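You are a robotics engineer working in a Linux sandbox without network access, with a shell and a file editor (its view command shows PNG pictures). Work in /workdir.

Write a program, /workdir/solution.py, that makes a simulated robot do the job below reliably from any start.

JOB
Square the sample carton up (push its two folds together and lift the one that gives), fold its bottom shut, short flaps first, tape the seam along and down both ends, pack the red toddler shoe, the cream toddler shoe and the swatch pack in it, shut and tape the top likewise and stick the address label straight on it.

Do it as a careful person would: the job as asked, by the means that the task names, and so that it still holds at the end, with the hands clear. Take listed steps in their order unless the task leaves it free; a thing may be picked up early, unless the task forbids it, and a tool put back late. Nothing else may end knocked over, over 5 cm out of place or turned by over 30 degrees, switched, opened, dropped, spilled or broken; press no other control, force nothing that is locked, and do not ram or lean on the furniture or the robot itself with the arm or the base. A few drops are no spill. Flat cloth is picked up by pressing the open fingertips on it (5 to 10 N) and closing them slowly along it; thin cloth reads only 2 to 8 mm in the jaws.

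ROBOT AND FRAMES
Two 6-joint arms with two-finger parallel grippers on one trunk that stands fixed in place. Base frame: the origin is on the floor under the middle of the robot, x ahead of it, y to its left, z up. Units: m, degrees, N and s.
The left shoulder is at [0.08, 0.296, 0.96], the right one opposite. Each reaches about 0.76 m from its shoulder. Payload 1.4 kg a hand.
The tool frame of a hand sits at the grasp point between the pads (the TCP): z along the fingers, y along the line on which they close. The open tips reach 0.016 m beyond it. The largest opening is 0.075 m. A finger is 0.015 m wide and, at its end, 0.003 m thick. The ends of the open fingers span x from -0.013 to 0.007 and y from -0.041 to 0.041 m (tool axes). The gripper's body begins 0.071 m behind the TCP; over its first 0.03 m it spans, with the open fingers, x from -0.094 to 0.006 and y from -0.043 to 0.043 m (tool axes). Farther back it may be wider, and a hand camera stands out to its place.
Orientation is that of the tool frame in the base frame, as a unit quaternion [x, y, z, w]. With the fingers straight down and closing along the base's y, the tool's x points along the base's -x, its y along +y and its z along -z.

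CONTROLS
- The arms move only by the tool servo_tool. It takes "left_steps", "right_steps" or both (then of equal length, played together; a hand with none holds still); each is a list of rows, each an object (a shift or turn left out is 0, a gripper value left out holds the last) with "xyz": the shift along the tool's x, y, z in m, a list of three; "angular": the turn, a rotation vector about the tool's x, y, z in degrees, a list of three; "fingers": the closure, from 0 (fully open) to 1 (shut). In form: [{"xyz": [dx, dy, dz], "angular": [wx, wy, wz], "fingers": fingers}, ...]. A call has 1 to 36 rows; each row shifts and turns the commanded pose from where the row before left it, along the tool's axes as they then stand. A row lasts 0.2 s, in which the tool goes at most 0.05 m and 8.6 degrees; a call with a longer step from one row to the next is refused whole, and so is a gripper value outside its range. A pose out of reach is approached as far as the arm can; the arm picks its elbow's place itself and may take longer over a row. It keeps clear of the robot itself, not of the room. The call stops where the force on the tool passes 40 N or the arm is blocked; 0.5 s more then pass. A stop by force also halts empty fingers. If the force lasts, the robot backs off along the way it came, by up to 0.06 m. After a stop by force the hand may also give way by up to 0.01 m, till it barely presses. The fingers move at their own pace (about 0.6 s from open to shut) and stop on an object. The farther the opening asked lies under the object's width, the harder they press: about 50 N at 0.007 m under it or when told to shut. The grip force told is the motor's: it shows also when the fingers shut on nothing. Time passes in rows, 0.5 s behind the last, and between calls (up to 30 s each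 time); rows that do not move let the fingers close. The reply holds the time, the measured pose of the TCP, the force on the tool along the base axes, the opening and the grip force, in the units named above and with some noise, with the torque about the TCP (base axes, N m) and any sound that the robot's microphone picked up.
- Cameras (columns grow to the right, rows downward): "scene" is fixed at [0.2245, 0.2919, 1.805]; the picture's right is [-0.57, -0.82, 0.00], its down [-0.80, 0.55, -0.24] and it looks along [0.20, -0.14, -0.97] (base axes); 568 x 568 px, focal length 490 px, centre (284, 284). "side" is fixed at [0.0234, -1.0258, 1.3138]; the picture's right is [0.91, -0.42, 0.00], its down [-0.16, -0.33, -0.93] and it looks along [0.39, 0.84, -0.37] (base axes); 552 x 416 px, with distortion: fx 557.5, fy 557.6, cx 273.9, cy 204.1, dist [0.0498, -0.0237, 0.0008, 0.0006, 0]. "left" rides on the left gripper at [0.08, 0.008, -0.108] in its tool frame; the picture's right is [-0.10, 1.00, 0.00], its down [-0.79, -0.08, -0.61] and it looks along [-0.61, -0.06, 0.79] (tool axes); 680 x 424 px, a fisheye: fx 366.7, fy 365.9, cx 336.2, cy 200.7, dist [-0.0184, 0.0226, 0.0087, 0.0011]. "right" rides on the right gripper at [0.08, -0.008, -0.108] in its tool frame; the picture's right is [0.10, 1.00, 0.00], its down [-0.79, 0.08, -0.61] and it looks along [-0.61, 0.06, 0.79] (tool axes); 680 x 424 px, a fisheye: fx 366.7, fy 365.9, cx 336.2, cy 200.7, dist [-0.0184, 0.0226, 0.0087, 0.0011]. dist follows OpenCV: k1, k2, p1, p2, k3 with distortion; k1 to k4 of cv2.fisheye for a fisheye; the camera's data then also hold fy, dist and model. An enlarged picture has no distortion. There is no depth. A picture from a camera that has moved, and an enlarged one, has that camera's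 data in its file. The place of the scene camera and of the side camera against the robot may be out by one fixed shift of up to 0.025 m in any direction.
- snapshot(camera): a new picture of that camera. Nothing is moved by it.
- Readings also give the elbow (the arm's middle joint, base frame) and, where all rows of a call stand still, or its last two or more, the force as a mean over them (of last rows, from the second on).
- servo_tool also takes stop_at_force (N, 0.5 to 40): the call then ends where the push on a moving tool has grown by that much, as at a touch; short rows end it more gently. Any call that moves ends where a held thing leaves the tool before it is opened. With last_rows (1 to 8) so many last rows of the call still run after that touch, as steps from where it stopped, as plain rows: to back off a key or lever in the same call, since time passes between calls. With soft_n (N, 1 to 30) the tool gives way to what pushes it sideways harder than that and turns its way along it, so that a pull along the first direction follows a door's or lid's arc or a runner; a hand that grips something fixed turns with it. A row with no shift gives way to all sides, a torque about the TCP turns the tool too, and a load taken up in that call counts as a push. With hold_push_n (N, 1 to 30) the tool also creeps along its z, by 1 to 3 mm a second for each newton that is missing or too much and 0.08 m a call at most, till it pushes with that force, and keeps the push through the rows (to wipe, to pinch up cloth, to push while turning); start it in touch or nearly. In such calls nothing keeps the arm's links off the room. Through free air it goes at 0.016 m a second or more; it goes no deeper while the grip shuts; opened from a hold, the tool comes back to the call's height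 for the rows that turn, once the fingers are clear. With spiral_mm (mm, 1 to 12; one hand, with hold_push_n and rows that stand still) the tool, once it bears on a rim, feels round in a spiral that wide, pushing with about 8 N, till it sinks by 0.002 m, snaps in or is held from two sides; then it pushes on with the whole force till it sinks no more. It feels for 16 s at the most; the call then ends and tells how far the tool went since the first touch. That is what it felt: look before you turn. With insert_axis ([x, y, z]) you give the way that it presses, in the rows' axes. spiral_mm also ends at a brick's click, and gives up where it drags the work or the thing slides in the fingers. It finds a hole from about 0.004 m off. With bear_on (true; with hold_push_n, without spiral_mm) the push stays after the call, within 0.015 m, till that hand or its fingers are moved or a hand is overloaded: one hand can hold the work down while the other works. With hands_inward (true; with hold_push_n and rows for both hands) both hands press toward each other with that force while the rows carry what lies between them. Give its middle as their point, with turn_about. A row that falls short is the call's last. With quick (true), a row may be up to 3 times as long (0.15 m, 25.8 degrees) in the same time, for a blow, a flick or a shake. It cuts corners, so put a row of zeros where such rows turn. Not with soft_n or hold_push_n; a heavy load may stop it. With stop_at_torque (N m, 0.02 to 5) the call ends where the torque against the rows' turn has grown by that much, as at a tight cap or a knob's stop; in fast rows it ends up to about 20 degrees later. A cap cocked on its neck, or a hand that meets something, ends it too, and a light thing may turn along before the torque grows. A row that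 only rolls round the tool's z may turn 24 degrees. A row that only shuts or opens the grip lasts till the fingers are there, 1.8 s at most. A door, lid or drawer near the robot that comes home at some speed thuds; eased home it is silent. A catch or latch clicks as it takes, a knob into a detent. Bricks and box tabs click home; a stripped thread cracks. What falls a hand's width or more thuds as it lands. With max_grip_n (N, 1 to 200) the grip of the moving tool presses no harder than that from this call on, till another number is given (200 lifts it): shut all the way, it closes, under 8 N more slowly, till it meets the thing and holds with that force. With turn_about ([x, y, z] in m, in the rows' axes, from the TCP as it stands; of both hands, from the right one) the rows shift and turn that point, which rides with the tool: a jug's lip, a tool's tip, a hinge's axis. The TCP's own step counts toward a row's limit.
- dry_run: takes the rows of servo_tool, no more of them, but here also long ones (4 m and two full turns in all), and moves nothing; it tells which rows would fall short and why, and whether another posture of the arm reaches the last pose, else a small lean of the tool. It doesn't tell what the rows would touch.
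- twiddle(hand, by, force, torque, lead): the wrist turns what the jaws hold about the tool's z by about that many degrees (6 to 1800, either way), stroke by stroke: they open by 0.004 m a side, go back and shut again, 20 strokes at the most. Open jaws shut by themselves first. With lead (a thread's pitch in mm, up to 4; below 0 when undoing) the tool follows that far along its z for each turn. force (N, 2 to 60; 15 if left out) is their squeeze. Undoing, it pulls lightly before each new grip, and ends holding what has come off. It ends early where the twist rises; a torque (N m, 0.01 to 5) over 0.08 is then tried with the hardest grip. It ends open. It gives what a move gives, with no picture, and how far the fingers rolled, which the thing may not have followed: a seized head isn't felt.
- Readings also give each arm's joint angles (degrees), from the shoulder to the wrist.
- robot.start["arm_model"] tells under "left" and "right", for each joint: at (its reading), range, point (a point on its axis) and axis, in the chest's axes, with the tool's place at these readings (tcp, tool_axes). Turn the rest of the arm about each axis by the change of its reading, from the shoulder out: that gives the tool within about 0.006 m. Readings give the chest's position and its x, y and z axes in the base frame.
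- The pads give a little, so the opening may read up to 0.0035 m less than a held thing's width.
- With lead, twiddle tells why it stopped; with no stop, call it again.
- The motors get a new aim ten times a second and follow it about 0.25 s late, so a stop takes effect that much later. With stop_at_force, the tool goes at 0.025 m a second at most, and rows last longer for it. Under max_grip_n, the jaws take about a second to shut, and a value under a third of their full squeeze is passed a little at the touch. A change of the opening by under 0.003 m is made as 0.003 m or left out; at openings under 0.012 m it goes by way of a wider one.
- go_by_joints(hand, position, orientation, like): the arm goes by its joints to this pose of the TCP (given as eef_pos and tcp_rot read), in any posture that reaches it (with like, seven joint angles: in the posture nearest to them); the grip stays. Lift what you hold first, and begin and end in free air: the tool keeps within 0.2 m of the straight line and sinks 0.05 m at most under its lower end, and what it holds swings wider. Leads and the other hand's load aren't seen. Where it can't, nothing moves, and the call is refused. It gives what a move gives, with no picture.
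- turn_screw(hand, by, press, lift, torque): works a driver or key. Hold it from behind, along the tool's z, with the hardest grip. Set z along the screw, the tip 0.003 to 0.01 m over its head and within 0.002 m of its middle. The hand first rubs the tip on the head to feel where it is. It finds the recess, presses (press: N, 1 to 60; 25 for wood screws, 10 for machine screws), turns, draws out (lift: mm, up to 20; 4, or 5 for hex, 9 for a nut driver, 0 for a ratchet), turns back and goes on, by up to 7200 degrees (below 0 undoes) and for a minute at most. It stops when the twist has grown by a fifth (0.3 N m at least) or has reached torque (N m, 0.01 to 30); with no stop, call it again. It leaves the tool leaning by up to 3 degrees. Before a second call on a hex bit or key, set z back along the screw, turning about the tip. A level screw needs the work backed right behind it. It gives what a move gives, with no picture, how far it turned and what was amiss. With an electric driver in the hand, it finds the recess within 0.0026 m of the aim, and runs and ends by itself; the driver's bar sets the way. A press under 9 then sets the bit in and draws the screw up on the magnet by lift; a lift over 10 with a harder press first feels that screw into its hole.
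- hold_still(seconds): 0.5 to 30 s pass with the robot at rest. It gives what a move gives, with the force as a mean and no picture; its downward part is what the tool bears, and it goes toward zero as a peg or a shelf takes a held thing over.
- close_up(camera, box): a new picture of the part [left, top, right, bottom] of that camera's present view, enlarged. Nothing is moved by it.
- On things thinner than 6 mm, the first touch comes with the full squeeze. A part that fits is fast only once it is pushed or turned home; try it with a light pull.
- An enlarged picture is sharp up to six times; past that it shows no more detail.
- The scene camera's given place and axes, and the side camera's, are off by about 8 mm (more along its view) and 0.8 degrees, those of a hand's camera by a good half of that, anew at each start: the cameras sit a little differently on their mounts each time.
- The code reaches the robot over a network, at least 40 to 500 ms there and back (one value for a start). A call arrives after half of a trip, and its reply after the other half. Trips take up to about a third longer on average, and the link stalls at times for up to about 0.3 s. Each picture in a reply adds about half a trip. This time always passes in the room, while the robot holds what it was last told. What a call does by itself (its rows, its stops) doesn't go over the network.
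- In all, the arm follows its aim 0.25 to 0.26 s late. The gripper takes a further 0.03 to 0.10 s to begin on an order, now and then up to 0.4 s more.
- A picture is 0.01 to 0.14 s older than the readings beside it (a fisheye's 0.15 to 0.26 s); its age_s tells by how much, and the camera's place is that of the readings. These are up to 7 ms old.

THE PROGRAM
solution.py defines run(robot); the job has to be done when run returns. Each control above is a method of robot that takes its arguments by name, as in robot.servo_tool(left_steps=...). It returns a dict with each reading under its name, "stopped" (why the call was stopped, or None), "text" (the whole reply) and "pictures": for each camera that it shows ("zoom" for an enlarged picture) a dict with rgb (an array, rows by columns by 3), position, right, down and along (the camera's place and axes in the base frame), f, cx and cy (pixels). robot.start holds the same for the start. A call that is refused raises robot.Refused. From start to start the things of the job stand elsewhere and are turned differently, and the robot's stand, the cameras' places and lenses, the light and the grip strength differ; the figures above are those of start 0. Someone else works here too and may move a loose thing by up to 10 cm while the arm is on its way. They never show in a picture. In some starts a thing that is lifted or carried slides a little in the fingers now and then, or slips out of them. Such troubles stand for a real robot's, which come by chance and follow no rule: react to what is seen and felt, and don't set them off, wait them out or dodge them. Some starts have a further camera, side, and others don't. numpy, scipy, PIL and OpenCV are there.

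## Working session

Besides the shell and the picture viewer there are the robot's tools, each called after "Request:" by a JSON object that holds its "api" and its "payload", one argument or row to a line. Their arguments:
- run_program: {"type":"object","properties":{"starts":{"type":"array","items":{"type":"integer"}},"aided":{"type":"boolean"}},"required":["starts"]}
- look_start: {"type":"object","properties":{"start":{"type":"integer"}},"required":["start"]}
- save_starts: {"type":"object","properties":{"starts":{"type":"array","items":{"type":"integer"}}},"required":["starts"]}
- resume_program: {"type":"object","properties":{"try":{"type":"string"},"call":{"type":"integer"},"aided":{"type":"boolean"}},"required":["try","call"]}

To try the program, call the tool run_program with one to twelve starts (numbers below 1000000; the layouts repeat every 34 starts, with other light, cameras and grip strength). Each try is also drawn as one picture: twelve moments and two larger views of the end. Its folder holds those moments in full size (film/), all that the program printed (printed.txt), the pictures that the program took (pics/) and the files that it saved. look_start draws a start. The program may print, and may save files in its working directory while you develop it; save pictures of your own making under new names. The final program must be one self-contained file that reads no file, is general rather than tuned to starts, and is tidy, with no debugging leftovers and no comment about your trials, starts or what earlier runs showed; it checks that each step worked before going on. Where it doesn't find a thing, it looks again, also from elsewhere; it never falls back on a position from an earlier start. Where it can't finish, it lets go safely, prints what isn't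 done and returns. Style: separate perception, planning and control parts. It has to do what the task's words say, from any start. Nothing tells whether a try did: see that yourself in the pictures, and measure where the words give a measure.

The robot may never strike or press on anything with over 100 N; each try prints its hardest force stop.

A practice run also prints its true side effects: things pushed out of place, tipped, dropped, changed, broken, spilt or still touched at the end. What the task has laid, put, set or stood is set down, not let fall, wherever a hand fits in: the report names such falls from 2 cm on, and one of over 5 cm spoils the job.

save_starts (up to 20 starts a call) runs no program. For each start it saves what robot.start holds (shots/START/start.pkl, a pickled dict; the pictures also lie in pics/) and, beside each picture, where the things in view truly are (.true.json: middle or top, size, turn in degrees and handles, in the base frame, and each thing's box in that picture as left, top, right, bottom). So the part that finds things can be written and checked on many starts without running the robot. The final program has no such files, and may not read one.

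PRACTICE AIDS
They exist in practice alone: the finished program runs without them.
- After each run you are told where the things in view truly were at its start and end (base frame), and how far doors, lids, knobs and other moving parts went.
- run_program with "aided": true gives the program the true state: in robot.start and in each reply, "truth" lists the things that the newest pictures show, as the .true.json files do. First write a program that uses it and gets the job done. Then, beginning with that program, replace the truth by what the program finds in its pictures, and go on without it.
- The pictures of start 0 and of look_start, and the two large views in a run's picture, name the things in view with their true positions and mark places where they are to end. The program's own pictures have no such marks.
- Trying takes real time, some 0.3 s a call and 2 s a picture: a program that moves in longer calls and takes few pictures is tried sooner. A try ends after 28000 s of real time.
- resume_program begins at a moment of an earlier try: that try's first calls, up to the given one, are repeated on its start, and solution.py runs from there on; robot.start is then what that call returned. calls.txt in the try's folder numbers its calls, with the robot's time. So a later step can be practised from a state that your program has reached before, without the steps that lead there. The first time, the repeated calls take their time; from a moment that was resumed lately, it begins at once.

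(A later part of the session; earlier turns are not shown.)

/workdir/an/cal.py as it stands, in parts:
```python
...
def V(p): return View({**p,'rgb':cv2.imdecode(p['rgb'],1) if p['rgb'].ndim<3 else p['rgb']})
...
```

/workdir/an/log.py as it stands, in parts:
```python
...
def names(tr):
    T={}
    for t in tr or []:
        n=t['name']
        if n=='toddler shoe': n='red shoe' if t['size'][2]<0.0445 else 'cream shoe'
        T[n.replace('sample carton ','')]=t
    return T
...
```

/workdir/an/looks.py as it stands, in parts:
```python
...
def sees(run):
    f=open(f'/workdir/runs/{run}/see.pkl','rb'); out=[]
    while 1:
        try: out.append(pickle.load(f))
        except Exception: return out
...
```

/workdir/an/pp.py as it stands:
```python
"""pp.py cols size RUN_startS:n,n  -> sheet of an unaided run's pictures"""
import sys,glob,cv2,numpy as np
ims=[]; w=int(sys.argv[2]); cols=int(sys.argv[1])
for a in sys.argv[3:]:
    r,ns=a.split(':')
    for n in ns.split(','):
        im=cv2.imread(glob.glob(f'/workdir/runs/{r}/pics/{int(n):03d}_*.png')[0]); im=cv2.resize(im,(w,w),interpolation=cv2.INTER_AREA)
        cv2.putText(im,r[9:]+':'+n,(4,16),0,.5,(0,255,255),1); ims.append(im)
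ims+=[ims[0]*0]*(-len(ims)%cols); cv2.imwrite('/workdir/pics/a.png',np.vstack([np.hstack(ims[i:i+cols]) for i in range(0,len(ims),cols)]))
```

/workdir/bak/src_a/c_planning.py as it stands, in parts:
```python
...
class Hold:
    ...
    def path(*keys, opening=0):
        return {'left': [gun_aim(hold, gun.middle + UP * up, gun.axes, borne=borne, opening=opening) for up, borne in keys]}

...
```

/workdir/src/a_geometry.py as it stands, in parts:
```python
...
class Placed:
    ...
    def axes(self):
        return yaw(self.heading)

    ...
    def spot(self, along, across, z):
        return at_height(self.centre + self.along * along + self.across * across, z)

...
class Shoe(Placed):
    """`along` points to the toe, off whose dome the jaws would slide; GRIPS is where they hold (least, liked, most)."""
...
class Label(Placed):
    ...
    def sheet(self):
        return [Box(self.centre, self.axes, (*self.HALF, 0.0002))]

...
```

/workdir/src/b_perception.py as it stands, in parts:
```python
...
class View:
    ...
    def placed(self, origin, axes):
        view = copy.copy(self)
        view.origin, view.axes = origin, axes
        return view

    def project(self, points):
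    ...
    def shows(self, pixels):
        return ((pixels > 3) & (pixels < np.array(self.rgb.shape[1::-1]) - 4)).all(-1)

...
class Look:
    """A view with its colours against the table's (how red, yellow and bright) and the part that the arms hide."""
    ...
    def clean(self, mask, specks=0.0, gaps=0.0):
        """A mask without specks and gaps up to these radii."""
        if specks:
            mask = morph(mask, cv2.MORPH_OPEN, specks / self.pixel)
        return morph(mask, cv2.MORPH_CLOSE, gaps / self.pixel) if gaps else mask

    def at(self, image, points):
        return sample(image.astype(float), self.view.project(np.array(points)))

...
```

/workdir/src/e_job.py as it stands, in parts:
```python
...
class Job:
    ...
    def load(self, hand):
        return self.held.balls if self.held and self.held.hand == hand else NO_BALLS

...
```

View /workdir/pics/a.png

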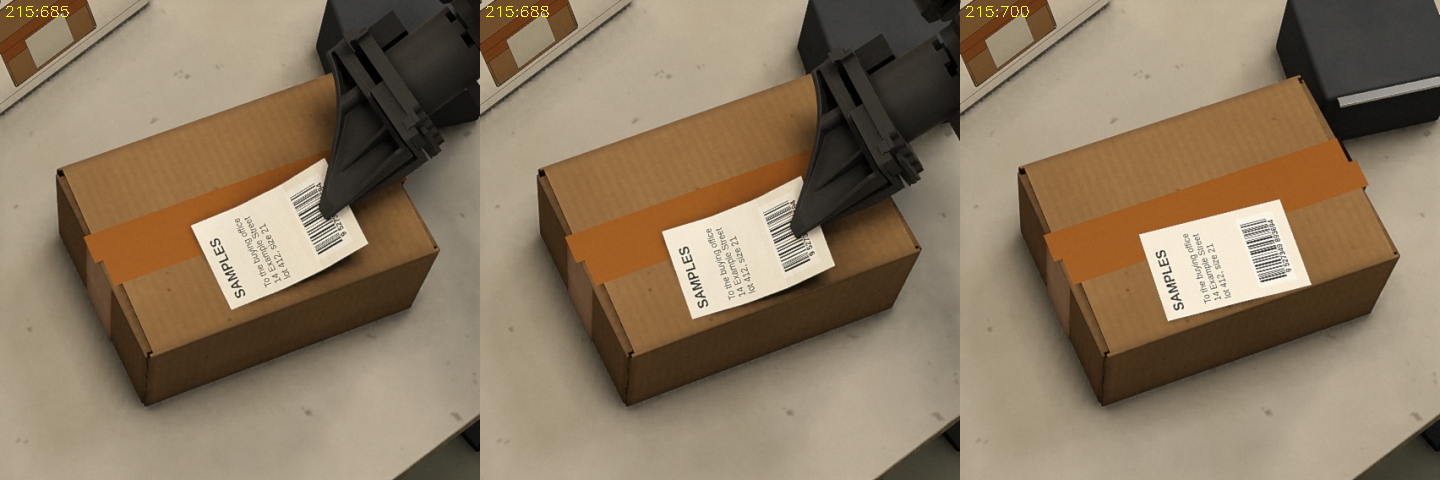

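```bash
cd /workdir && ls runs/108_start182/pics | grep png | tail -30 | tr '\n' ' '; sed -n 100,190p src/b_perception.py; sed -n 360,436p src/b_perception.py
```

```text
302_zoom.png 326_zoom.png 328_zoom.png 337_zoom.png 345_zoom.png 354_zoom.png 357_zoom.png 366_zoom.png 378_zoom.png 380_zoom.png 382_zoom.png 383_zoom.png 384_zoom.png 385_zoom.png 386_zoom.png 387_zoom.png 388_zoom.png 391_zoom.png 393_zoom.png 396_zoom.png 398_zoom.png 401_zoom.png 403_zoom.png 407_zoom.png 409_zoom.png 412_zoom.png 414_zoom.png 417_zoom.png 419_zoom.png 420_scene.png     return view.shows(pixels) & (sample(signed_distance(silhouette), pixels) > -1.3)


def table_white(view):
    """The table's colour in a view. Overexposure bleaches it; then its hue is taken from its lightly shaded parts."""
    spots = np.stack(np.meshgrid(np.arange(0.3, 0.68, 0.01), np.arange(-0.5, 0.55, 0.01), [TABLE]), -1).reshape(-1, 3)
    pixels = view.project(spots)
    columns, rows = pixels[view.shows(pixels)].astype(int).T
    colours = view.rgb[rows, columns].astype(float)
    if len(colours) < 50:
        raise Trouble('the table is not in view')
    blue = colours[:, 2]
    low, high = np.percentile(blue[blue >= 0.68 * np.percentile(blue, 98)], (45, 80))
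    white = np.median(colours[(blue >= low) & (blue <= high)], axis=0)
    shaded = colours[(blue > 0.6 * white[2]) & (blue < 0.8 * white[2])]
    if white.max() < 245 or len(shaded) < 20:
        return white
    return np.maximum(white, white[2] * np.median(shaded / shaded[:, 2:], axis=0) / (1.08, 1.04, 1))


class Look:
    """A view with its colours against the table's (how red, yellow and bright) and the part that the arms hide."""

    def __init__(self, view, white, balls=()):
        self.view = view
        self.pixel = (view.origin[2] - TABLE - 0.05) / view.focus[0]
        level = (cv2.GaussianBlur(view.rgb.astype(np.float32), (0, 0), 0.7) + 2) / (white + 2)
        self.red = np.log(level[..., 0] / level[..., 1])
        self.yellow = np.log(level[..., 1] / level[..., 2])
        self.bright = level[..., 1]
        warm = self.red + self.yellow
        self.brown = (warm > 0.27) & (self.red > 0.3 * self.yellow) & (self.red < 1.5 * self.yellow) & (self.bright > 0.045)
        self.card = self.brown & (warm < 0.85) & (self.bright > 0.2)
        self.reddish = (self.red > 0.35) & (self.yellow < 0.35 * self.red)
        self.blue = (self.yellow < -0.2) & (self.red < 0.05)
        self.dark = (self.bright < 0.45) & (np.abs(self.red) + np.abs(self.yellow) < 0.3) | (self.bright < 0.1)
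        hidden = np.zeros(self.red.shape, np.uint8)
        for ball in balls:
            centre = np.clip(view.project(ball[:3]), -1e5, 1e5).astype(int)
            cv2.circle(hidden, tuple(centre.tolist()), int((ball[3] + 0.012) / view.pixel_size(ball[:3])), 1, -1)
        self.hidden = hidden > 0

    def patches(self, mask, z, least=0.0):
        """Each connected part of a mask, with the rectangle that it covers on the level z: (part, place, length, width)."""
        for part in blobs(mask):
            contour = max(cv2.findContours(part.astype(np.uint8), cv2.RETR_EXTERNAL, cv2.CHAIN_APPROX_NONE)[0], key=len)
            points = self.view.on_level(contour[:, 0], z)[:, :2].astype(np.float32)
            if cv2.contourArea(points) < least:
                return
            centre, size, angle = cv2.minAreaRect(points * 1000)
            place = Placed(np.array([centre[0] / 1000, centre[1] / 1000, z]), angle + 90 * (size[1] > size[0]))
            yield part, place, max(size) / 1000, min(size) / 1000

    def clean(self, mask, specks=0.0, gaps=0.0):
        """A mask without specks and gaps up to these radii."""
        if specks:
            mask = morph(mask, cv2.MORPH_OPEN, specks / self.pixel)
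        return morph(mask, cv2.MORPH_CLOSE, gaps / self.pixel) if gaps else mask

    def at(self, image, points):
        return sample(image.astype(float), self.view.project(np.array(points)))

    def fit(self, mask, model, count, reach=0.012):
        """Fits the outline of model(x), a list of boxes, to a mask; gives x and the share of the outline that agrees."""
        distance, x = signed_distance(mask), np.zeros(count + 1)
        size = self.view.pixel_size(model(x)[0].centre)
        for scale in (reach, reach / 3, 0.0015):
            outline = outline_of(self.view, model(x))
            seen = outline & (self.at(self.hidden, edge_points(model(x))) < 0.5)
            if seen.sum() <= 0.45 * outline.sum():
                return x, 0.0

            def misfit(x):
                """The last of x is how many mm the mask spills over the outline."""
                return (self.at(distance, edge_points(model(x))[seen]) * size + x[-1] / 1000) / scale

            x = least_squares(lambda x: np.r_[misfit(x), 0.02 * x, x[-1] * 0.001 / scale], x, loss='cauchy', max_nfev=15, ftol=1e-3).x
        agrees = np.abs(misfit(x)) < 2.2
        slopes = np.array([misfit(x + step) - misfit(x - step) for step in np.eye(count + 1)[:2] * 2])[:, agrees] * 1.5 / 4
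        return x, float(agrees.mean()) * (np.linalg.eigvalsh(slopes @ slopes.T)[0] > 3 and abs(x[-1]) < 7)


def nudged(thing, x):
    """A thing shifted by x[0] and x[1] mm and turned by x[2] degrees."""
    return thing.moved(x[0] / 1000, x[1] / 1000, x[2])


def in_reach(place, farthest=0.78):
    return 0.15 < place.centre[0] < farthest and abs(place.centre[1]) < 0.68


    sharpness = np.tanh(np.linalg.norm(contrasts, axis=0) / 0.2).mean(1) - (droops / 60) ** 2 - (slides / 0.06) ** 2
    best = sharpness.argmax()
    return (droops[best], slides[best] * axes[:, 2]) if sharpness[best] > 0.45 else (0.0, ZERO)


def heel_share(look, shoe, mask):
    return look.at(mask, [shoe.spot(-back, aside, TABLE + 0.03) for back in np.linspace(0.01, 0.055, 10) for aside in (-0.008, 0, 0.008)]).mean()


def as_shoe(look, mask, insole=None):
    """The part of a mask that has the size of a shoe and covers the insole, which shows at the heel's end.

    The heel stands higher than the toe, so in a slanting view the shoe seems longer and turned.
    """
    for part, place, length, width in look.patches(mask, TABLE + 0.02, 0.0035):
        slant = (place.centre - look.view.origin) / (look.view.origin[2] - TABLE)
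        along, across, _ = np.abs(slant @ place.axes)
        if (0.125 - 0.015 * along < length < 0.157 + 0.045 * along and 0.041 < width < 0.062 + 0.015 * across and in_reach(place)
                and (insole is None or part[insole].mean() > 0.8)):
            points = look.view.on_level(np.argwhere(part)[:, ::-1], TABLE + 0.02)[:, :2]
            shoe = Shoe(place.centre, heading_of(np.linalg.eigh(np.cov(points.T))[1][:, 1]))
            shoe = replace(shoe, centre=shoe.centre + shoe.across * ((points.mean(0) - shoe.centre[:2]) @ shoe.across[:2]))
            shoe = max((shoe, shoe.moved(0, 0, 180)), key=lambda shoe: heel_share(look, shoe, ~look.reddish if insole is None else insole))
            return shoe.moved(0, 0, 15 * slant @ shoe.across - 2)
    return None


def find_red_shoe(look):
    """Its brown insole tells it from the gun's handle."""
    uppers = [hull(part) for part, *_ in look.patches(look.clean(look.reddish, gaps=0.004), TABLE + 0.02, 0.0015)]
    for mask in [look.reddish | look.brown, look.reddish | look.brown & look.clean(look.reddish, gaps=0.025), *uppers]:
        shoe = as_shoe(look, look.clean(look.clean(mask, gaps=0.004), 0.004))
        if shoe and heel_share(look, shoe, ~look.reddish) > 0.3:
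            return shoe
    return find_overturned_shoe(look)


def find_cream_shoe(look):
    """Its brown insole tells where it is; a little more yellow than the table, or a sharp edge, tells its outline."""
    yellow = cv2.GaussianBlur(look.yellow, (0, 0), 1.5)
    edge = np.abs(cv2.GaussianBlur(look.bright, (0, 0), 3) - look.bright)
    for insole, place, length, width in look.patches(look.clean(look.brown, 0.002, 0.002), TABLE + 0.025, 0.0005):
        rim = morph(insole, cv2.MORPH_DILATE, 0.008 / look.view.pixel_size(place.centre)) & ~insole
        if length < 0.095 and width < 0.045 and length > 1.6 * width and in_reach(place) and look.reddish[rim].mean() < 0.1:
            table = np.median(look.at(yellow, place.centre + turn(UP, np.arange(0, 360, 10)) @ (0.07, 0, 0)))
            for step, sharp in itertools.product((0.04, 0.03, 0.055, 0.022), (0.06, 0.035)):
                shoe = as_shoe(look, look.clean(np.any(list(itertools.islice(blobs(look.clean(
                    (yellow > table + step) | (edge > sharp) | insole, gaps=0.002)), 12)), axis=0), 0.007), insole)
                if shoe:
                    return shoe
    return find_overturned_shoe(look)


def find_overturned_shoe(look):
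    """A shoe that has fallen over shows its dark sole, which is broader toward the toe."""
    sole = (look.bright < 0.25) & ~look.reddish
    for part, place, length, width in look.patches(look.clean((look.bright < 0.35) | look.reddish, 0.003), TABLE + 0.03, 0.003):
        rim = morph(part, cv2.MORPH_DILATE, 0.015 / look.pixel) & ~part
        alone = look.view.shows(np.argwhere(part)[:, ::-1]).all() and not look.hidden[part].any() and (look.bright[rim] > 0.45).mean() > 0.77
        if alone and 0.128 < length < 0.162 and 0.036 < width < 0.06 and in_reach(place) and sole[part].mean() > 0.3:
            middle = look.view.on_level(np.argwhere(part).mean(0)[::-1], place.centre[2])
            return Shoe(place.centre, place.heading + 180 * ((middle - place.centre) @ place.along < 0))
    return None


def find_swatch(look):
    """The pack is blue at both ends of its white band."""
    mask = look.clean(look.blue, 0.002)
    ends = [patch for patch in look.patches(mask, TABLE + Swatch.SIZE[2], 0.0003) if in_reach(patch[1]) and patch[2] < 0.09]
    for first, second in itertools.combinations_with_replacement(ends, 2):
        _, place, length, width = next(look.patches(hull(first[0] | second[0]), TABLE + Swatch.SIZE[2]))
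        if abs(length - Swatch.SIZE[0]) < 0.012 and abs(width - Swatch.SIZE[1]) < 0.012:
            return Swatch(place.centre, place.heading)
    return None


def find_label_on_feeder(look):
```

```bash
cd /workdir && python3 an/pp.py 3 600 108_start182:357,378,380,383,388,420
```

```text
(no output)
```

View /workdir/pics/a.png

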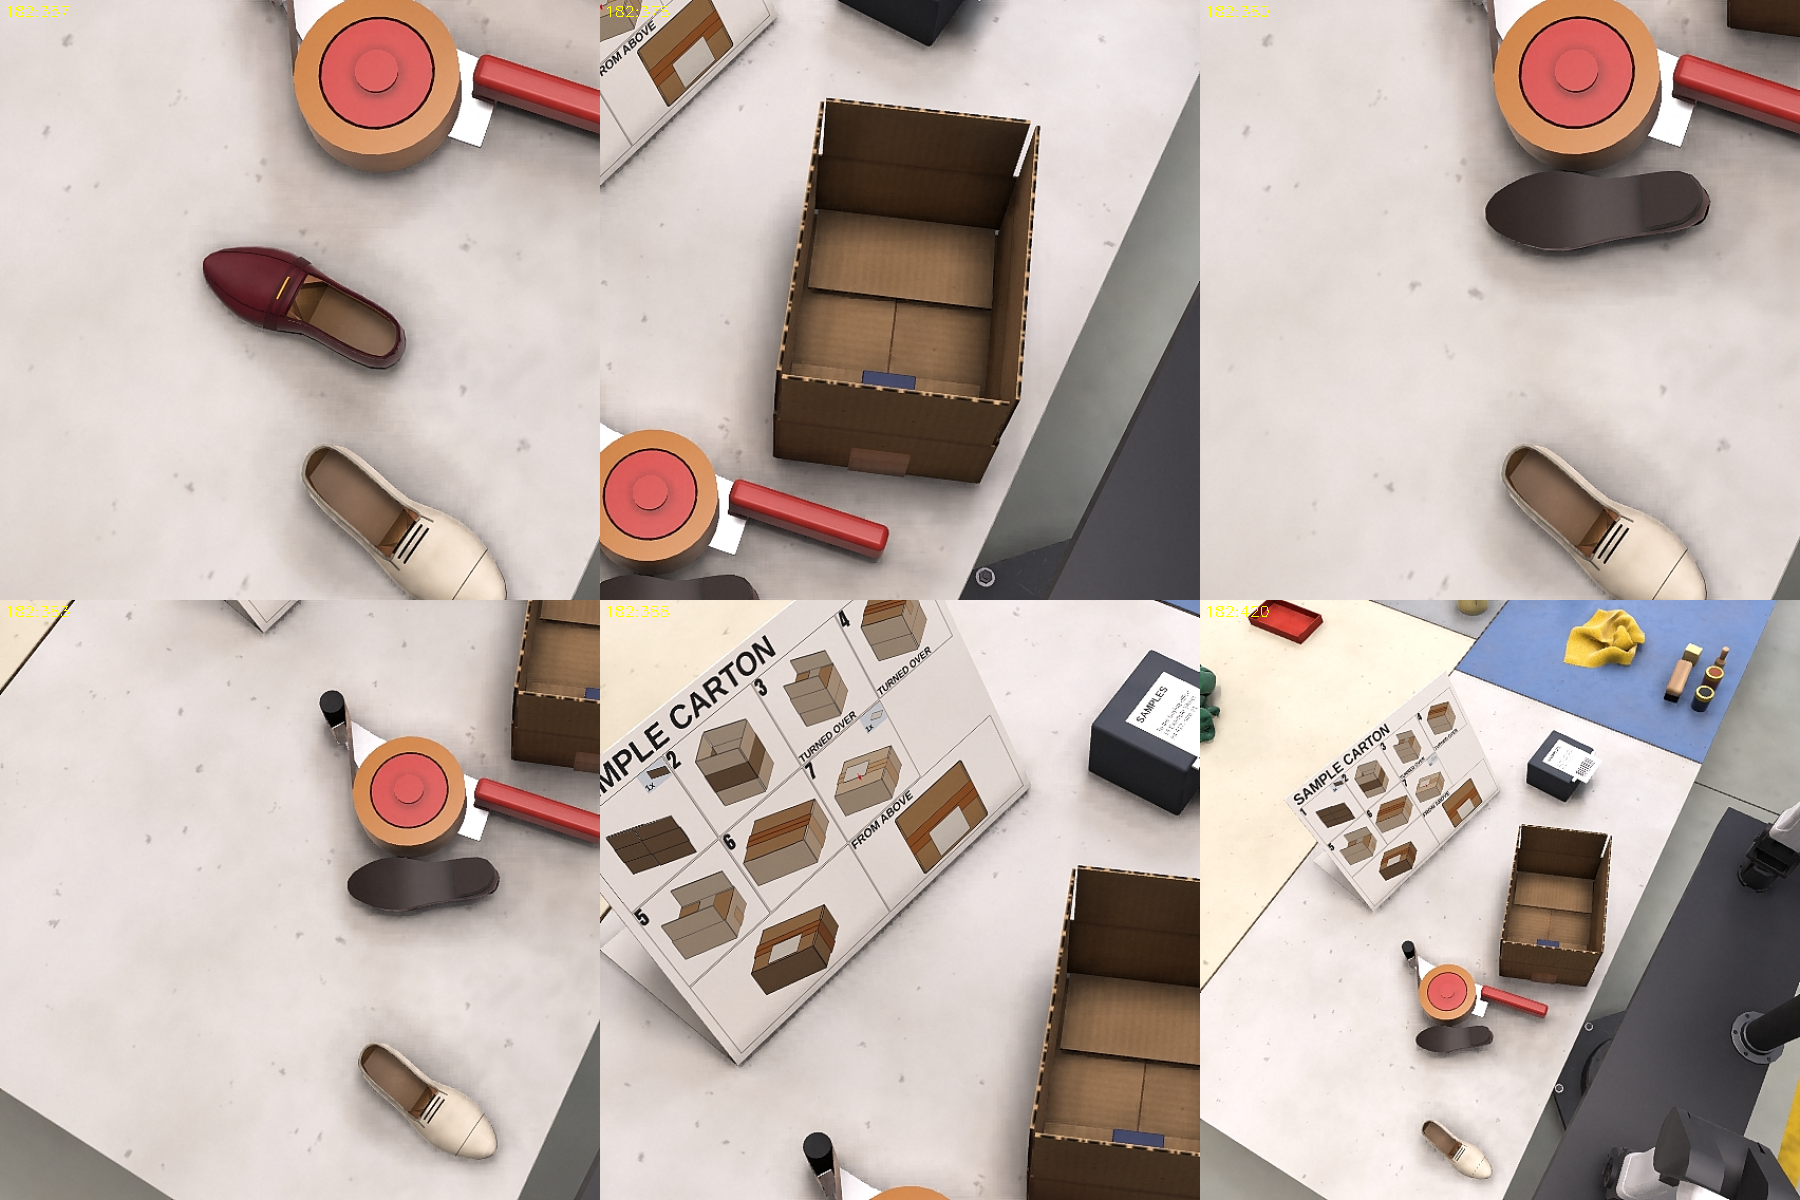

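```bash
cd /workdir && ls an | tr '\n' ' '; cat an/pl.py; cat an/ck.py; cat dev/x198.py; cat an/ed.py
```

```text
_last.py _last2.py am.py c1.py c2.py c3.py c4.py c5.py c6.py c7.py cal.py cal2.py cal3.py cal4.py cdata.py cf.py ck.py crease.py cs.py drift.py drops.sh ed.py ends.pkl ends.py ends2.py fake.py fake2.py far.py fetch.py fl.py ge.py gr.py gt.py gt2.py guns.pkl l2.py lab.py lab2.py lab3.pkl lab3.py lab4.npy lab4.py lay.py layouts.json legs.py lint.py log.py longs.sh looks.py mkgun.py mklay.py mkshoe.py ov.py p1.py p2.py p3.py p4.py p5.py p6.py pc.py pk.py pl.py pp.py q1.py q2.py q3.py q4.py q5.py q6.py roll.py s1.py s2.py s3.py s4.py s5.py s6.py see.py shoe.npy show.py slips.py sq.py stops.py strips.npy strips.py t1.py t10.py t2.py t3.py t4.py t5.py t6.pkl t6.py t7.py t8.py t9.pkl t9.py th.py things.pkl top3.pkl top3.py top4.py tp.pkl tp.py un.py up.py views.pkl why.py import os; os.environ['OMP_NUM_THREADS']=os.environ['OPENBLAS_NUM_THREADS']='1'
from log import *
import json,time
M=src('a','b','c','d','e'); globals().update({k:v for k,v in M.__dict__.items() if k[0]!='_'})
LAY=json.load(open('/workdir/an/layouts.json'))
def layout(s):
    d=LAY[str(s)]; P=lambda C,k,o=0:C(np.array(d[k][0]),d[k][1]+o)
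    return P(FlatCarton,'flat'),Bench(tuple(d['edge']),{'gun':P(Gun,'red tape gun'),'label':P(Label,'address label',-90),'red shoe':P(Shoe,'red shoe'),'cream shoe':P(Shoe,'cream shoe'),'swatch pack':P(Swatch,'swatch pack')})
_tune=M.tune
def tune2(build,place,bench,movable=False,but=(),**r):
    last={}
    def b2(p,**v): last.update(v); return build(p,**v)
    s=_tune(b2,place,bench,movable,but,**r); s.values={k:round(float(v),3 if abs(v)<1.01 else 0) for k,v in last.items()}; s.values.update(getattr(build,'keywords',{})); s.bench=bench; s.but=but; return s
M.tune=tune2
_rep=M.replace
def rep2(o,**k):
    n=_rep(o,**k)
    if hasattr(o,'values'): n.values,n.bench,n.but=o.values,o.bench,o.but
    return n
M.replace=rep2
def explain(s,lim=.6):
    names=[n for n,p in s.phases.items() for i in range(max(len(x) for x in p.values()))]; out=[]; arms=[]
    def add(tag,v):
        if v.max()>lim: out.append('%s@%s %.1f'%(tag,names[v.argmax()],v.max()))
    for h,t in s.tracks().items():
        q,sl=inverse(h,np.array([a.tcp for a in t]),np.array([a.axes for a in t])); b=arm_balls(h,q,[a.opening for a in t]); i=sl.argmin()
        m=np.minimum(q[i]-JOINT_LOW,JOINT_HIGH-q[i]); add(h[0]+':'+('q%d=%d'%(m.argmin()+1,q[i][m.argmin()]) if m.min()<=sl[i]+1e-6 else 'reach'),1-sl/JOINT_MARGIN)
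        for n,th in s.bench.things.items():
            if n not in s.but: add(h[0]+':'+n,1-gap_to_boxes(b,th.boxes())/CLEARANCE)
        add(h[0]+':back',1-gap_to_boxes(b,s.bench.boxes()[:1])/CLEARANCE); add(h[0]+':work',1-(gap_to_boxes(b[:,s.bare:],s.work)+s.snug)/CLEARANCE); add(h[0]+':rt',1-gap_to_robot_and_table(b)/CLEARANCE)
        arms.append(arm_balls(h,q,[a.opening for a in t],s.load if h=='left' else NO_BALLS))
    if len(arms)==2: add('arms',1-(gap_between(*arms)-.004)/CLEARANCE)
    out+=['gap%d %.1f'%(i,1-g/CLEARANCE) for i,g in enumerate(s.gaps) if 1-g/CLEARANCE>lim]
    return ' '.join(out)
def pl(p): return '(%.2f %.2f %d)'%(*p.centre[:2],p.heading)
def show(s,v=False): return '%.1f %s %s'%(s.strain,explain(s),s.values if v else '')
def pmap(f,L):
    import multiprocessing as mp
    with mp.Pool(2) as p:
        for r in p.imap(f,L): print(r,flush=True)
from pl import *
import pickle
class _Any:
    def __init__(s,*a,**k): pass
def ck(run,call):
    class U(pickle.Unpickler):
        def persistent_load(s,i): return None if i=='robot' else getattr(M,i,None) or type(i,(_Any,),{})
    return U(open(f'/workdir/runs/{run}/ck{call}.pkl','rb')).load()[1]
BN=['tip']*2+['fing']*8+['palm']*6+['wr1','wr2','stalk','cam']+['motor','fend','f8','f6','f4','bulge','elb','u1','u2','u3','u4']
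def nearest(b,boxes):
    d=np.min([x.distance(b[:,:3])-b[:,3] for x in boxes],0); o={}
    for n,v in zip(BN,d): o[n]=min(o.get(n,999),round(v*1000))
    return {k:v for k,v in o.items() if v<25}
def run(robot):
    global _logf
    _logf = open('trace.txt', 'w'); r = _Rec(robot, 0)
    class U(_pk.Unpickler):
        def persistent_load(s, i): return r if i == 'robot' else _CLASSES[i]
    first, job, _T = U(open(f'/workdir/runs/{RES[0]}/ck{RES[1]}.pkl', 'rb')).load()
    a = job.arms; a.reading = robot.start
    for h in SIDE: a.aim[h] = Aim(ZERO, EYE, a.opening(h), at=OUTER_CORNER); a._restart(h)
    globals()['print'] = _print2; _hook(r, job); _p('=== 4 x')
    job.carton = replace(job.carton.moved(0.07, -0.015, -12), upper=(90, 20, 53)); job.let_go(); job.see_carton(job.carton)
    job.fold_long_flaps()
import glob
def ed(part,*pairs):
    f=glob.glob(f'/workdir/src/{part}_*.py')[0] if len(part)==1 else '/workdir/'+part; s=open(f).read()
    for a,b in zip(pairs[::2],pairs[1::2]):
        if isinstance(a,tuple):
            assert s.count(a[0])==1,(s.count(a[0]),a[0]); i=s.index(a[0]); j=s.index(a[1],i+1) if a[1] else len(s); s=s[:i]+b+s[j:]
        else:
            assert s.count(a)==1,(s.count(a),a); s=s.replace(a,b)
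    open(f,'w').write(s)
```

```bash
cd /workdir && cat an/un.py; cat an/ov.py; cat an/th.py; cat an/looks.py; cat an/mkshoe.py; sed -n 55,175p src/c_planning.py; sed -n '/^class Shoe/,/^class /p' src/a_geometry.py
```

```text
"""looks of an unaided run, with the calibration of a harness run of the same start"""
from pl import *
from ck import *
import glob
def ulook(j,run,n,balls=()):
    f=glob.glob(f'/workdir/runs/{run}/pics/{n:03d}_*.png')[0]; d=json.load(open(f[:-4]+'.json')); d['rgb']=cv2.imread(f)[...,::-1]
    return M.Look(j.eyes._righted(M.View(d)),j.eyes.white,balls)
def draw(look,*cs,size=440):
    im=look.view.rgb[...,::-1].copy()
    for c,col in zip(cs,((0,255,0),(0,0,255),(255,0,0))):
        if c:
            for p in look.view.project(M.edge_points(c.boxes())): cv2.circle(im,tuple(p.round().astype(int).tolist()),1,col,-1)
    return cv2.resize(im,(size,size),interpolation=cv2.INTER_AREA)
def sheet(ims,cols):
    ims=ims+[ims[0]*0]*(-len(ims)%cols); cv2.imwrite('/workdir/pics/a.png',np.vstack([np.hstack(ims[i:i+cols]) for i in range(0,len(ims),cols)]))
"""overlay: ov.py RUN:call ... draws found (green) and true (red) cartons"""
from see import *
ims=[]
for a in sys.argv[1:]:
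    run,cs=a.split(':'); cs=[int(c) for c in cs.split(',')]
    for name,call,get,args,fo,t in looks(run):
        if call in cs and name=='carton':
            lk=get(); im=lk.view.rgb.copy(); im[lk.hidden]=im[lk.hidden]*.7+np.array([0,0,60]); f=find_carton(lk,*map(mk,args))
            print(run,call,f and (pl(f),f.shear,f.upper),'%.2f'%M.AGR,t and pl(t))
            for k,col in ((f,(0,255,0)),(t and replace(t,shear=0.) if isinstance(t,Carton) else t,(255,0,0))):
                if k:
                    for p in lk.view.project(edge_points(k.boxes())[outline_of(lk.view,k.boxes())]): cv2.circle(im,tuple(p.round().astype(int).tolist()),2,col,-1)
            ims.append(im)
sheet(ims,min(3,len(ims)),(420,420))
from looks import *
D=pickle.load(open('/workdir/an/things.pkl','rb'))
def mk(o): run,s,p,T=o; return Look(V(p).placed(s[1],s[2]),s[3],s[4])
"""all recorded looks of a finder"""
from cal import *
def sees(run):
    f=open(f'/workdir/runs/{run}/see.pkl','rb'); out=[]
    while 1:
        try: out.append(pickle.load(f))
        except Exception: return out
def looks(run,name):
    L=None
    for s in sees(run):
        if s[0]!=name: continue
        L=L or load(run); base=L[0][1].get('call',0) if isinstance(L,list) else 0
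        try: r=L[s[5]]
        except Exception: continue
        p=r[2]['pictures']
        if 'zoom' in p: yield s,Look(V(p['zoom']).placed(s[1],s[2]),s[3],s[4])
from looks import *
import os
out=[]; seen=set()
for d in sorted(glob.glob('/workdir/runs/0[5-9]*_start*')):
    run=os.path.basename(d)
    if not os.path.exists(d+'/see.pkl') or not os.path.exists(d+'/ck0.pkl'): continue
    L=None
    for s in sees(run):
        if s[0] not in ('red shoe','cream shoe','swatch pack','gun','label') or not s[8]: continue
        L=L or load(run)
        if s[5]>=len(L): continue
        p=L[s[5]][2]['pictures']
        if 'zoom' not in p: continue
        # the look's picture is the newest zoom at that call
        v=V(p['zoom']).placed(s[1],s[2]); t=s[8][1]['centre']
        if not v.shows(v.project(t+np.array([[.07,0,0],[-.07,0,0],[0,.07,0],[0,-.07,0]]))).all(): continue
        T=names(L[s[5]][2].get('truth'))
        key=(run.split('_')[1],s[0],tuple((t*50).round()),round(v.focus[0]/200))
        if key in seen: continue
        seen.add(key); out.append((run,s,p['zoom'],T))
pickle.dump(out,open('/workdir/an/things.pkl','wb')); import collections; print(collections.Counter(o[1][0] for o in out))
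print([(k,T[k]['size']) for k in ('red shoe','cream shoe') for *_,T in out[:8] if k in T])
    return np.min([(outer[..., 2] - outer[..., 3]).min(-1) - TABLE, gap_to_boxes(balls[..., :-9, :], [TRUNK]), gap_to_boxes(balls, [MAST]),
                   gap_between(balls[..., :-8, :], SHOULDERS), gap_between(balls[..., :-9, :], balls[..., -4:, :]) - 0.015], axis=0)


@dataclass
class Bench:
    """What stands on the table, the table's front edge as (slope, offset), and how deep its middle is free."""
    edge: tuple
    things: dict
    depth: float = 0.42

    def beyond_edge(self, points):
        return points[..., 0] - np.polyval(self.edge, points[..., 1])

    def boxes(self, *but):
        slope, offset = self.edge
        back = Placed(np.array([offset, 0, TABLE]), -heading_of((1, slope))).block((self.depth, 1), (-0.3, 0.1), 0, 0.15)
        return [back] + [box for name, thing in self.things.items() if name not in but for box in thing.boxes()]

    def room_for(self, carton):
        """How far the carton keeps from the other things, and its footing from the table's edge."""
        flat = isinstance(carton, FlatCarton)
        length, width = (carton.HALF, HEIGHT / 2) if flat else (LENGTH / 2, HEIGHT / 2 if carton.lying else WIDTH / 2)
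        footing = carton.block((-length, length), (-width, width), 0, 0).corners()
        width += FLAP * (flat or carton.lying)
        outline = edge_points([carton.block((-length, length), (-width, width), 0.02, 0.02 if flat else Label.FEEDER_HEIGHT)])
        return [self.beyond_edge(footing).min(), min(box.distance(outline).min() for box in self.boxes()) + (0.006 if flat else -0.01)]


@dataclass
class Stroke:
    """The phases of a piece of work, each with the hands' paths.

    All of a hand but its first `bare` balls keeps off the boxes of the `work`, with a margin that is smaller by `snug`.
    """
    phases: dict
    work: list = ()
    bare: int = len(FINGER_BALLS)
    snug: float = 0.0
    load: np.ndarray = field(default_factory=NO_BALLS.copy)
    gaps: list = ()
    result: object = None
    place: object = None
    strain: float = 0.0
    cost: float = 0.0

    @property
    def sound(self):
        return self.strain < 0.8

    def reaches(self, *names):
        """Whether these phases keep clear of the arms' limits."""
        return all(inverse(hand, aim.tcp, aim.axes)[1] > 2 for name in names for hand, path in self.phases[name].items() for aim in path)

    def tracks(self):
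        """Each hand's aims through all phases, in step."""
        tracks = {hand: [] for paths in self.phases.values() for hand in paths}
        for paths in self.phases.values():
            count = max(len(path) for path in paths.values())
            for hand, track in tracks.items():
                path = paths.get(hand) or track[-1:] or next(later[hand][:1] for later in self.phases.values() if hand in later)
                track += path + path[-1:] * (count - len(path))
        return tracks

    def strains(self, boxes):
        """For each aim and each limit: 0 while the margin is kept, 1 at the limit."""
        slacks, gaps, arms = [], [self.gaps], []
        for hand, track in self.tracks().items():
            joints, slack = inverse(hand, np.array([aim.tcp for aim in track]), np.array([aim.axes for aim in track]))
            balls = arm_balls(hand, joints, [aim.opening for aim in track], self.load if hand == 'left' else NO_BALLS)
            own = np.concatenate([balls[:, :len(FINGER_BALLS) + len(HAND_BALLS)], balls[:, -len(LINK_RADII):]], axis=1)
            slacks.append(slack)
            gaps += [gap_to_boxes(own, boxes), gap_to_boxes(own[:, self.bare:], self.work) + self.snug, gap_to_robot_and_table(own)]
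            arms.append(balls)
        if len(arms) == 2:
            gaps.append(gap_between(*arms) - 0.004)
        return np.concatenate([1 - np.concatenate(slacks) / JOINT_MARGIN, 1 - np.concatenate(gaps) / CLEARANCE]).clip(0)


def tune(build, place, bench, movable=False, but=(), **ranges):
    """The stroke build(place, **values) that best keeps its margins.

    Each range is (low, liked, high) or (low, liked, high, weight). With `movable`, the place is sought too.
    """
    if movable:
        ranges.update(dx=(-0.15, 0, 0.15), dy=(-0.15, 0, 0.15), turned=(-50, 0, 50))
    low, liked, high, weight = np.array([(*span, 1)[:4] for span in ranges.values()], float).T
    boxes = bench.boxes(*but)

    def stroke_for(x):
        values = dict(zip(ranges, low + x * (high - low)))
        spot = place.moved(values.pop('dx'), values.pop('dy'), values.pop('turned')) if movable else place
        stroke = build(spot, **values)
        return replace(stroke, place=spot, gaps=[*stroke.gaps, *(bench.room_for(spot) if movable else ())])

    start = np.clip((liked - low) / (high - low), 0.005, 0.995)
    best = least_squares(lambda x: np.r_[stroke_for(x).strains(boxes), weight * (x - start)], start,
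                         bounds=(0, 1), max_nfev=22, ftol=0.01, xtol=0.002)
    stroke = stroke_for(best.x)
    return replace(stroke, strain=stroke.strains(boxes).max(), cost=best.cost)


def cheapest(strokes):
    return min(strokes, key=lambda stroke: stroke.cost)


def best_place(plan, carton, bench):
    """Where the carton should stand for a plan and can be brought to, with the stroke that goes with it."""
    def rated(heading, ahead=0.0):
        stroke = plan(carton.moved(ahead, 0, wrap(heading - carton.heading)), bench, movable=True)
        way = np.r_[(stroke.place.centre - carton.centre)[:2], stroke.place.heading - carton.heading]
        rooms = np.array([bench.room_for(carton.moved(*way * share))[1] for share in np.linspace(0, 1, 7)])
        squeeze = max(min(rooms[0], CLEARANCE) - rooms.min(), 0) / CLEARANCE
        return replace(stroke, cost=stroke.cost + np.sum((way / (0.3, 0.3, 70)) ** 2) + 3 * squeeze ** 2)

    best = cheapest(map(rated, (np.clip(carton.heading, -100, -80), -115, -62)))
    for ahead, heading in itertools.product((0.02, -0.03), (-80, -103, -70)):
        if best.strain > 0.6:
            best = cheapest([best, rated(heading, ahead)])
    return best

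class Shoe(Placed):
    """`along` points to the toe, off whose dome the jaws would slide; GRIPS is where they hold (least, liked, most)."""
    SIZE, GRIPPED, SQUEEZE, GRIPS, DRAWN_AT = (0.141, 0.05, 0.045), (0.026, 0.048), 25, (-0.024, -0.012, -0.003), (-0.035, 0.016)

    def boxes(self):
        length, width, height = self.SIZE
        return [self.block((-length / 2, length / 2), (-width / 2, width / 2), 0, height)]


class Swatch(Shoe):
```

```bash
cd /workdir/an && sed -n '/def _hook/,/^def run/p' ../dev/h.py | head -70; cat cal.py | head -30; cat log.py | head -50; nproc; df -h /workdir | tail -1
```

```text
def _hook(r, job):
    G = globals(); move = Arms.move
    def move2(self, paths, *a, **k):
        f = _sys._getframe(1); tag = []
        while f and len(tag) < 3:
            if isinstance(f.f_locals.get('self'), Job) or f.f_code.co_name == 'settle': tag.append(f.f_code.co_name)
            ph = f.f_locals.get('phases') or getattr(f.f_locals.get('stroke'), 'phases', None)
            if isinstance(ph, dict):
                tag += [n.upper() for n, p in ph.items() if p is paths or n == f.f_locals.get('name')]; break
            f = f.f_back
        try: move(self, paths, *a, **k)
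        finally:
            _p('%3d %4ds %-24s' % (r.calls, r.time, '.'.join(tag)), ' '.join('%s%s%s' % (h[0], _mm(self.lag(h)), 'f%d' % np.linalg.norm(self.aim[h].push) if self.aim[h].push.any() else '') for h in paths), _state(r), _held(r, job), ' '.join(w for w in self.heard.replace(',', ' ').split() if w.isalpha()))
    Arms.move = move2
    grip = Arms.grip
    def grip2(self, hand, opening, *a):
        if SHOTS and not opening: r.snapshot(camera=hand)
        if SHOTS and opening and job.held: r.snapshot(camera=hand)
        grip(self, hand, opening, *a); tcp, R = self.pose(hand)
        n = min((n for n in r.T if n in [v[0] for v in _TRUE.values()]), key=lambda n: np.linalg.norm(tcp - r.T[n]['centre']), default=None)
        _p('%3d grip %s %.3f -> %.4f' % (r.calls, hand, opening, self.opening(hand)), n and (n, n in r.fresh, 'in tool', _mm((r.T[n]['centre'] - tcp) @ R), 'at', _mm(r.T[n]['centre']), r.T[n]['yaw'], r.T[n]['tilt']))
    Arms.grip = grip2
    def diff(tag, f, t, per):
        bad = f is None or t is not None and (np.linalg.norm((f.centre - t.centre)[:2]) > .014 or abs(wrap(f.heading - t.heading, per)) > 8)
        _p('   SEE', tag, 'NONE' if f is None else '%s %.1f' % (_mm(f.centre[:2]), f.heading), 'err %s %.1f' % (_mm((f.centre - t.centre)[:2]), wrap(f.heading - t.heading, per)) if f and t else '', 'shear %.0f' % f.shear if getattr(f, 'shear', 0) else '', 'BAD' * bool(bad and f))
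        return bad
    li = Look.__init__; seef = open('see.pkl', 'wb')
    def li2(self, view, white, balls=()): li(self, view, white, balls); self.args = white, balls, r.calls
    Look.__init__ = li2
    def rec(name, look, args, f, t):
        d = lambda o: o and (type(o).__name__, vars(o))
        _pk.dump((name, look.view.origin, look.view.axes, *look.args, [d(a) for a in args], d(f), d(t)), seef); seef.flush()
    def finder(name, fn):
        def find(look):
            f = fn(look); k, C, o, per = _TRUE[name]; t = C(np.array(r.T[k]['centre']), r.T[k]['yaw'] + o) if k in r.T else None
            rec(name, look, (), f, t)
            if name == 'gun' and (f and f.cant or k in r.fresh and r.T[k]['tilt']): _p('   CANT', f and f.cant, 'true', k in r.fresh and (r.T[k]['tilt'], r.T[k]['centre'], r.T[k]['yaw'], r.T[k]['handles'][0][2]))
            if t and not f and not (look.view.shows(look.view.project(t.centre)) and look.at(look.hidden, [t.centre])[0] < .5): return f
            return t if diff(name, f, t, per) and HELP and t else f
        return find
    for n in FINDERS: FINDERS[n] = finder(n, FINDERS[n])
    fc = G['find_carton']
    def fc2(look, e, *a, **k):
        t0 = _time.process_time(); f = fc(look, e, *a, **k); c = _true_carton(r.T, r.fresh)
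        a = (e, *a); e = f or e; t = c and replace(e, centre=c[1], heading=e.heading + wrap(heading_of(c[2][:, 0]) - e.heading, 180))
        rec('carton', look, a, f, t); free = look.hidden[look.view.silhouette(e.boxes())].mean() < .05
        return t if diff('carton %.1fs' % (_time.process_time() - t0), f, t, 180) and HELP and t and (f or free) else f
    G['find_carton'] = fc2
    fl = G['find_label_on_carton']; ib = G['is_background']
    def fl2(look, e, *a):
        f, c = fl(look, e, *a); k = r.T['address label']; t = Label(np.array(k['centre']), k['yaw'] - 90); rec('label over', look, (e,), f, t); tc = _true_carton(r.T, set(r.T))
        diff('label over %s z%d t%d dh %s true dh %.1f' % (_mm((t.centre - c.centre)[:2] @ c.axes[:2, :2]), (t.centre[2] - c.top) * 1000, k['tilt'], f and round(f.heading - c.heading, 1), wrap(t.heading - heading_of(tc[2][:, 0]), 180)), f, t, 180); return f, c
    G['find_label_on_carton'] = fl2
    fh = G['find_held_gun']
    def fh2(look, m, a):
        d, s = fh(look, m, a); _p('   HELD droop %.1f slide %.1f' % (d, s @ a[:, 2] * 1000)); _pk.dump(('held', look.view.origin, look.view.axes, *look.args, m, a, vars(job.carton)), seef); seef.flush(); return d, s
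    G['find_held_gun'] = fh2
    def ib2(views):
        a, b = (cv2.getRectSubPix(v.rgb, (15, 9), v.project(p).tolist()).mean((0, 1)) + 4 for v, p in views); _p('   BG', views[0][0].project(views[0][1]).round(), (b / a).round(2)); return ib(views)
    G['is_background'] = ib2
    take = Job.lift
    def take2(self, *a):
        take(self, *a)
        if SHOTS: r.snapshot(camera=self.held.hand)
    Job.lift = take2
    ready = Job.ready
    def ready2(self, plan):
        s = ready(self, plan); _p('   PLAN strain %.2f' % s.strain); return s
    Job.ready = ready2
    fr = G['find_route']
"""offline calibration from a run's log"""
from ck import *
import glob,re
H={}; exec(open('/workdir/dev/h.py').read().split('def _true_carton')[1].split('def _mm')[0].join(['def _true_carton','']),M.__dict__,H)
def V(p): return View({**p,'rgb':cv2.imdecode(p['rgb'],1) if p['rgb'].ndim<3 else p['rgb']})
def data(run):
    f=open(f'/workdir/runs/{run}/log.pkl','rb'); HL={'left':[],'right':[]}; T={}
    while 1:
        n,kw,r=pickle.load(f); T.update(names(r.get('truth')))
        if 'left_joint angles' in r: rd=r
        if n=='snapshot':
            v=V(r['pictures'][kw['camera']])
            if kw['camera']=='scene': white=table_white(v); HL={'left':[],'right':[]}
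            else: HL[kw['camera']].append((Look(v,table_white(v)),np.delete(rd[kw['camera']+'_joint angles'],2)))
        if n=='close_up' and HL['left']: lk=Look(V(r['pictures']['zoom']),white); break
    c=H['_true_carton'](T,set(T)); tr=c and FlatCarton(c[1],heading_of(c[2][:,0]))
    return find_carton(lk,find_flat_carton(lk)),lk,HL,tr
def overlay(c,path):
    ims=[]
    for lk,v,d in zip(c.looks[1:],c.views[1:],c.distances[1:]):
        im=lk.view.rgb.copy(); im[np.abs(d)<1]=(0,255,255); P=edge_points(c.flat.boxes())[outline_of(v,c.flat.boxes())]
        for p in v.project(P): cv2.circle(im,tuple(int(x) for x in p.round()),3,(255,0,0),-1)
        h='left' if len(ims)<len(c.hand_looks['left']) else 'right'
        for p in (c.tips[h] if c.tips[h] is not None else []): cv2.circle(im,tuple(int(x) for x in p.round()),5,(0,255,0),-1)
        ims.append(cv2.resize(im,(340,212),interpolation=cv2.INTER_AREA))
    ims+=[ims[0]*0]*(-len(ims)%5); cv2.imwrite(path,np.vstack([np.hstack(ims[i:i+5]) for i in range(0,len(ims),5)])[...,::-1])
import pickle,cv2,numpy as np,sys
np.set_printoptions(precision=4,suppress=True,linewidth=170)
def load(run):
    L=[]
    with open(f'/workdir/runs/{run}/log.pkl','rb') as f:
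        while True:
            try: L.append(pickle.load(f))
            except Exception: break
    return L
def pic(e):
    p=dict(list(e[2]['pictures'].values())[0]); p['rgb']=cv2.imdecode(p['rgb'],1); return p
def names(tr):
    T={}
    for t in tr or []:
        n=t['name']
        if n=='toddler shoe': n='red shoe' if t['size'][2]<0.0445 else 'cream shoe'
        T[n.replace('sample carton ','')]=t
    return T
def sheet(ims,cols,size,out='/workdir/pics/a.png'):
    ims=[cv2.resize(np.ascontiguousarray(i),size,interpolation=cv2.INTER_AREA) for i in ims]; ims+=[ims[0]*0]*(-len(ims)%cols)
    cv2.imwrite(out,np.vstack([np.hstack(ims[i:i+cols]) for i in range(0,len(ims),cols)])[...,::-1])
def src(*parts):
    import glob,types
    m=types.ModuleType('sol'); sys.modules['sol']=m
    for p in parts:
        f=glob.glob(f'/workdir/src/{p}_*.py')[0]; exec(compile(open(f).read(),f,'exec'),m.__dict__)
    return m
def _hook(t,v,tb):
    import traceback; fs=traceback.extract_tb(tb); print('ERR',t.__name__,v,*['%s:%d'%(f.name,f.lineno) for f in fs[:1]+fs[-3:]],fs[-1].line[:150])
sys.excepthook=_hook
2
/dev/vda        252G   19G   64G  23% /
```

```bash
cd /workdir/an && cat > mksh2.py <<'EOF'
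from looks import *
import os
out=[]; seen=set()
for d in sorted(glob.glob('/workdir/runs/[01]*_start*')):
    run=os.path.basename(d)
    if int(run[:3])<55 or not os.path.exists(d+'/see.pkl') or not os.path.exists(d+'/ck0.pkl'): continue
    L=None
    for s in sees(run):
        if s[0] not in ('red shoe','cream shoe') or not s[8]: continue
        t=s[8][1]['centre']
        L=L or load(run)
        if s[5]>=len(L): continue
        p=L[s[5]][2]['pictures']
        if 'zoom' not in p: continue
        v=V(p['zoom']).placed(s[1],s[2])
        vis=v.shows(v.project(t+np.array([[.07,0,0],[-.07,0,0],[0,.07,0],[0,-.07,0]]))).all()
        T=names(L[s[5]][2].get('truth'))
        key=(run.split('_')[1],s[0],tuple((t*50).round()),round(v.focus[0]/200),tuple((v.axes[:,2]*10).round()))
        if key in seen: continue
        seen.add(key); out.append((run,s,p['zoom'],T.get(s[0]),vis))
pickle.dump(out,open('/workdir/an/shoes2.pkl','wb')); import collections; print(collections.Counter((o[1][0],bool(o[4]),bool(o[3] and o[3]['tilt']>30)) for o in out))
print([(o[0],o[1][0],o[1][5],o[3]['tilt']) for o in out if o[3] and o[3]['tilt']>30 and o[4]])
EOF
time python3 mksh2.py
```

```text
Counter({('red shoe', True, False): 222, ('cream shoe', True, False): 206, ('cream shoe', False, False): 27, ('red shoe', False, False): 5, ('red shoe', True, True): 3, ('red shoe', False, True): 1})
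[('108_start182', 'red shoe', 334, 170), ('108_start182', 'red shoe', 336, 170), ('108_start182', 'red shoe', 337, 170)]
real	0m21.603s
user	0m17.891s
sys	0m3.182s
```

```bash
cd /workdir && grep -l "shoe is nowhere\|shoe slipped\|has left them" runs/0[6-9]*/printed.txt runs/1*/printed.txt | tr '\n' ' '; echo; grep -H "shoe is nowhere" runs/*/printed.txt | cut -c1-100 | uniq | head; cd an; cat > sh3.py <<'EOF'
from looks import *
D=pickle.load(open('/workdir/an/shoes2.pkl','rb'))
def mk(o): run,s,p,T,vis=o; return Look(V(p).placed(s[1],s[2]),s[3],s[4])
if __name__=='__main__':
    ims=[]
    for o in D:
        if o[3] and o[3]['tilt']>30 and o[4]:
            lk=mk(o); c=np.array(o[3]['centre']); sh=Shoe(c,o[3]['yaw'])
            P=[sh.spot(a,0,c[2]+.015) for a in np.linspace(-.06,.06,7)]
            print(lk.at(lk.bright,P).round(2),lk.at(lk.red,P).round(2),lk.at(lk.yellow,P).round(2))
            g=lambda m: np.dstack([m*255]*3).astype(np.uint8)
            ims+=[lk.view.rgb,g(lk.clean((lk.bright<.35)|lk.reddish,.003)),g(lk.clean((lk.bright<.35)&~lk.brown|lk.reddish,.003))]
    sheet(ims[:6],3,(450,450))
EOF
python3 sh3.py
```

```text
runs/060_start86/printed.txt runs/060_start94/printed.txt runs/060_start95/printed.txt runs/060_start96/printed.txt runs/062_start98/printed.txt runs/062_start99/printed.txt runs/064_start105/printed.txt runs/064_start106/printed.txt runs/064_start109/printed.txt runs/064_start110/printed.txt runs/067_start114/printed.txt runs/067_start119/printed.txt runs/067_start120/printed.txt runs/072_start124/printed.txt runs/072_start125/printed.txt runs/072_start127/printed.txt runs/072_start130/printed.txt runs/075_start136/printed.txt runs/075_start138/printed.txt runs/075_start139/printed.txt runs/075_start143/printed.txt runs/075_start146/printed.txt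 runs/078_start154/printed.txt runs/078_start155/printed.txt runs/078_start157/printed.txt runs/083_start171/printed.txt runs/086_start162/printed.txt runs/086_start175/printed.txt runs/086_start177/printed.txt runs/086_start181/printed.txt runs/093_start188/printed.txt runs/094_start183/printed.txt runs/098_start209/printed.txt runs/098_start214/printed.txt runs/098_start215/printed.txt runs/098_start217/printed.txt runs/108_start182/printed.txt runs/108_start213/printed.txt runs/108_start217/printed.txt 
runs/062_start98/printed.txt:FAILED 0 find the things Trouble('the cream shoe is nowhere to be seen'
runs/062_start99/printed.txt:Trying again: the cream shoe is nowhere to be seen.
runs/062_start99/printed.txt:FAILED 11 pack the cream shoe GivenUp(Trouble('the cream shoe is nowher
runs/067_start114/printed.txt:Trying again: the red shoe is nowhere to be seen.
runs/067_start114/printed.txt:Stopped: the red shoe is nowhere to be seen. Not done: pack the red sh
[0.25 0.25 0.33 0.35 0.27 0.21 0.17] [0.1  0.13 0.08 0.07 0.11 0.14 0.2 ] [0.02 0.02 0.   0.01 0.02 0.05 0.07]
[0.25 0.24 0.32 0.35 0.27 0.21 0.17] [0.11 0.13 0.08 0.07 0.11 0.15 0.19] [0.   0.02 0.   0.01 0.   0.03 0.07]
[0.25 0.24 0.32 0.35 0.27 0.21 0.17] [0.11 0.12 0.08 0.07 0.11 0.14 0.19] [ 0.01  0.03 -0.    0.01  0.02  0.06  0.05]
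```

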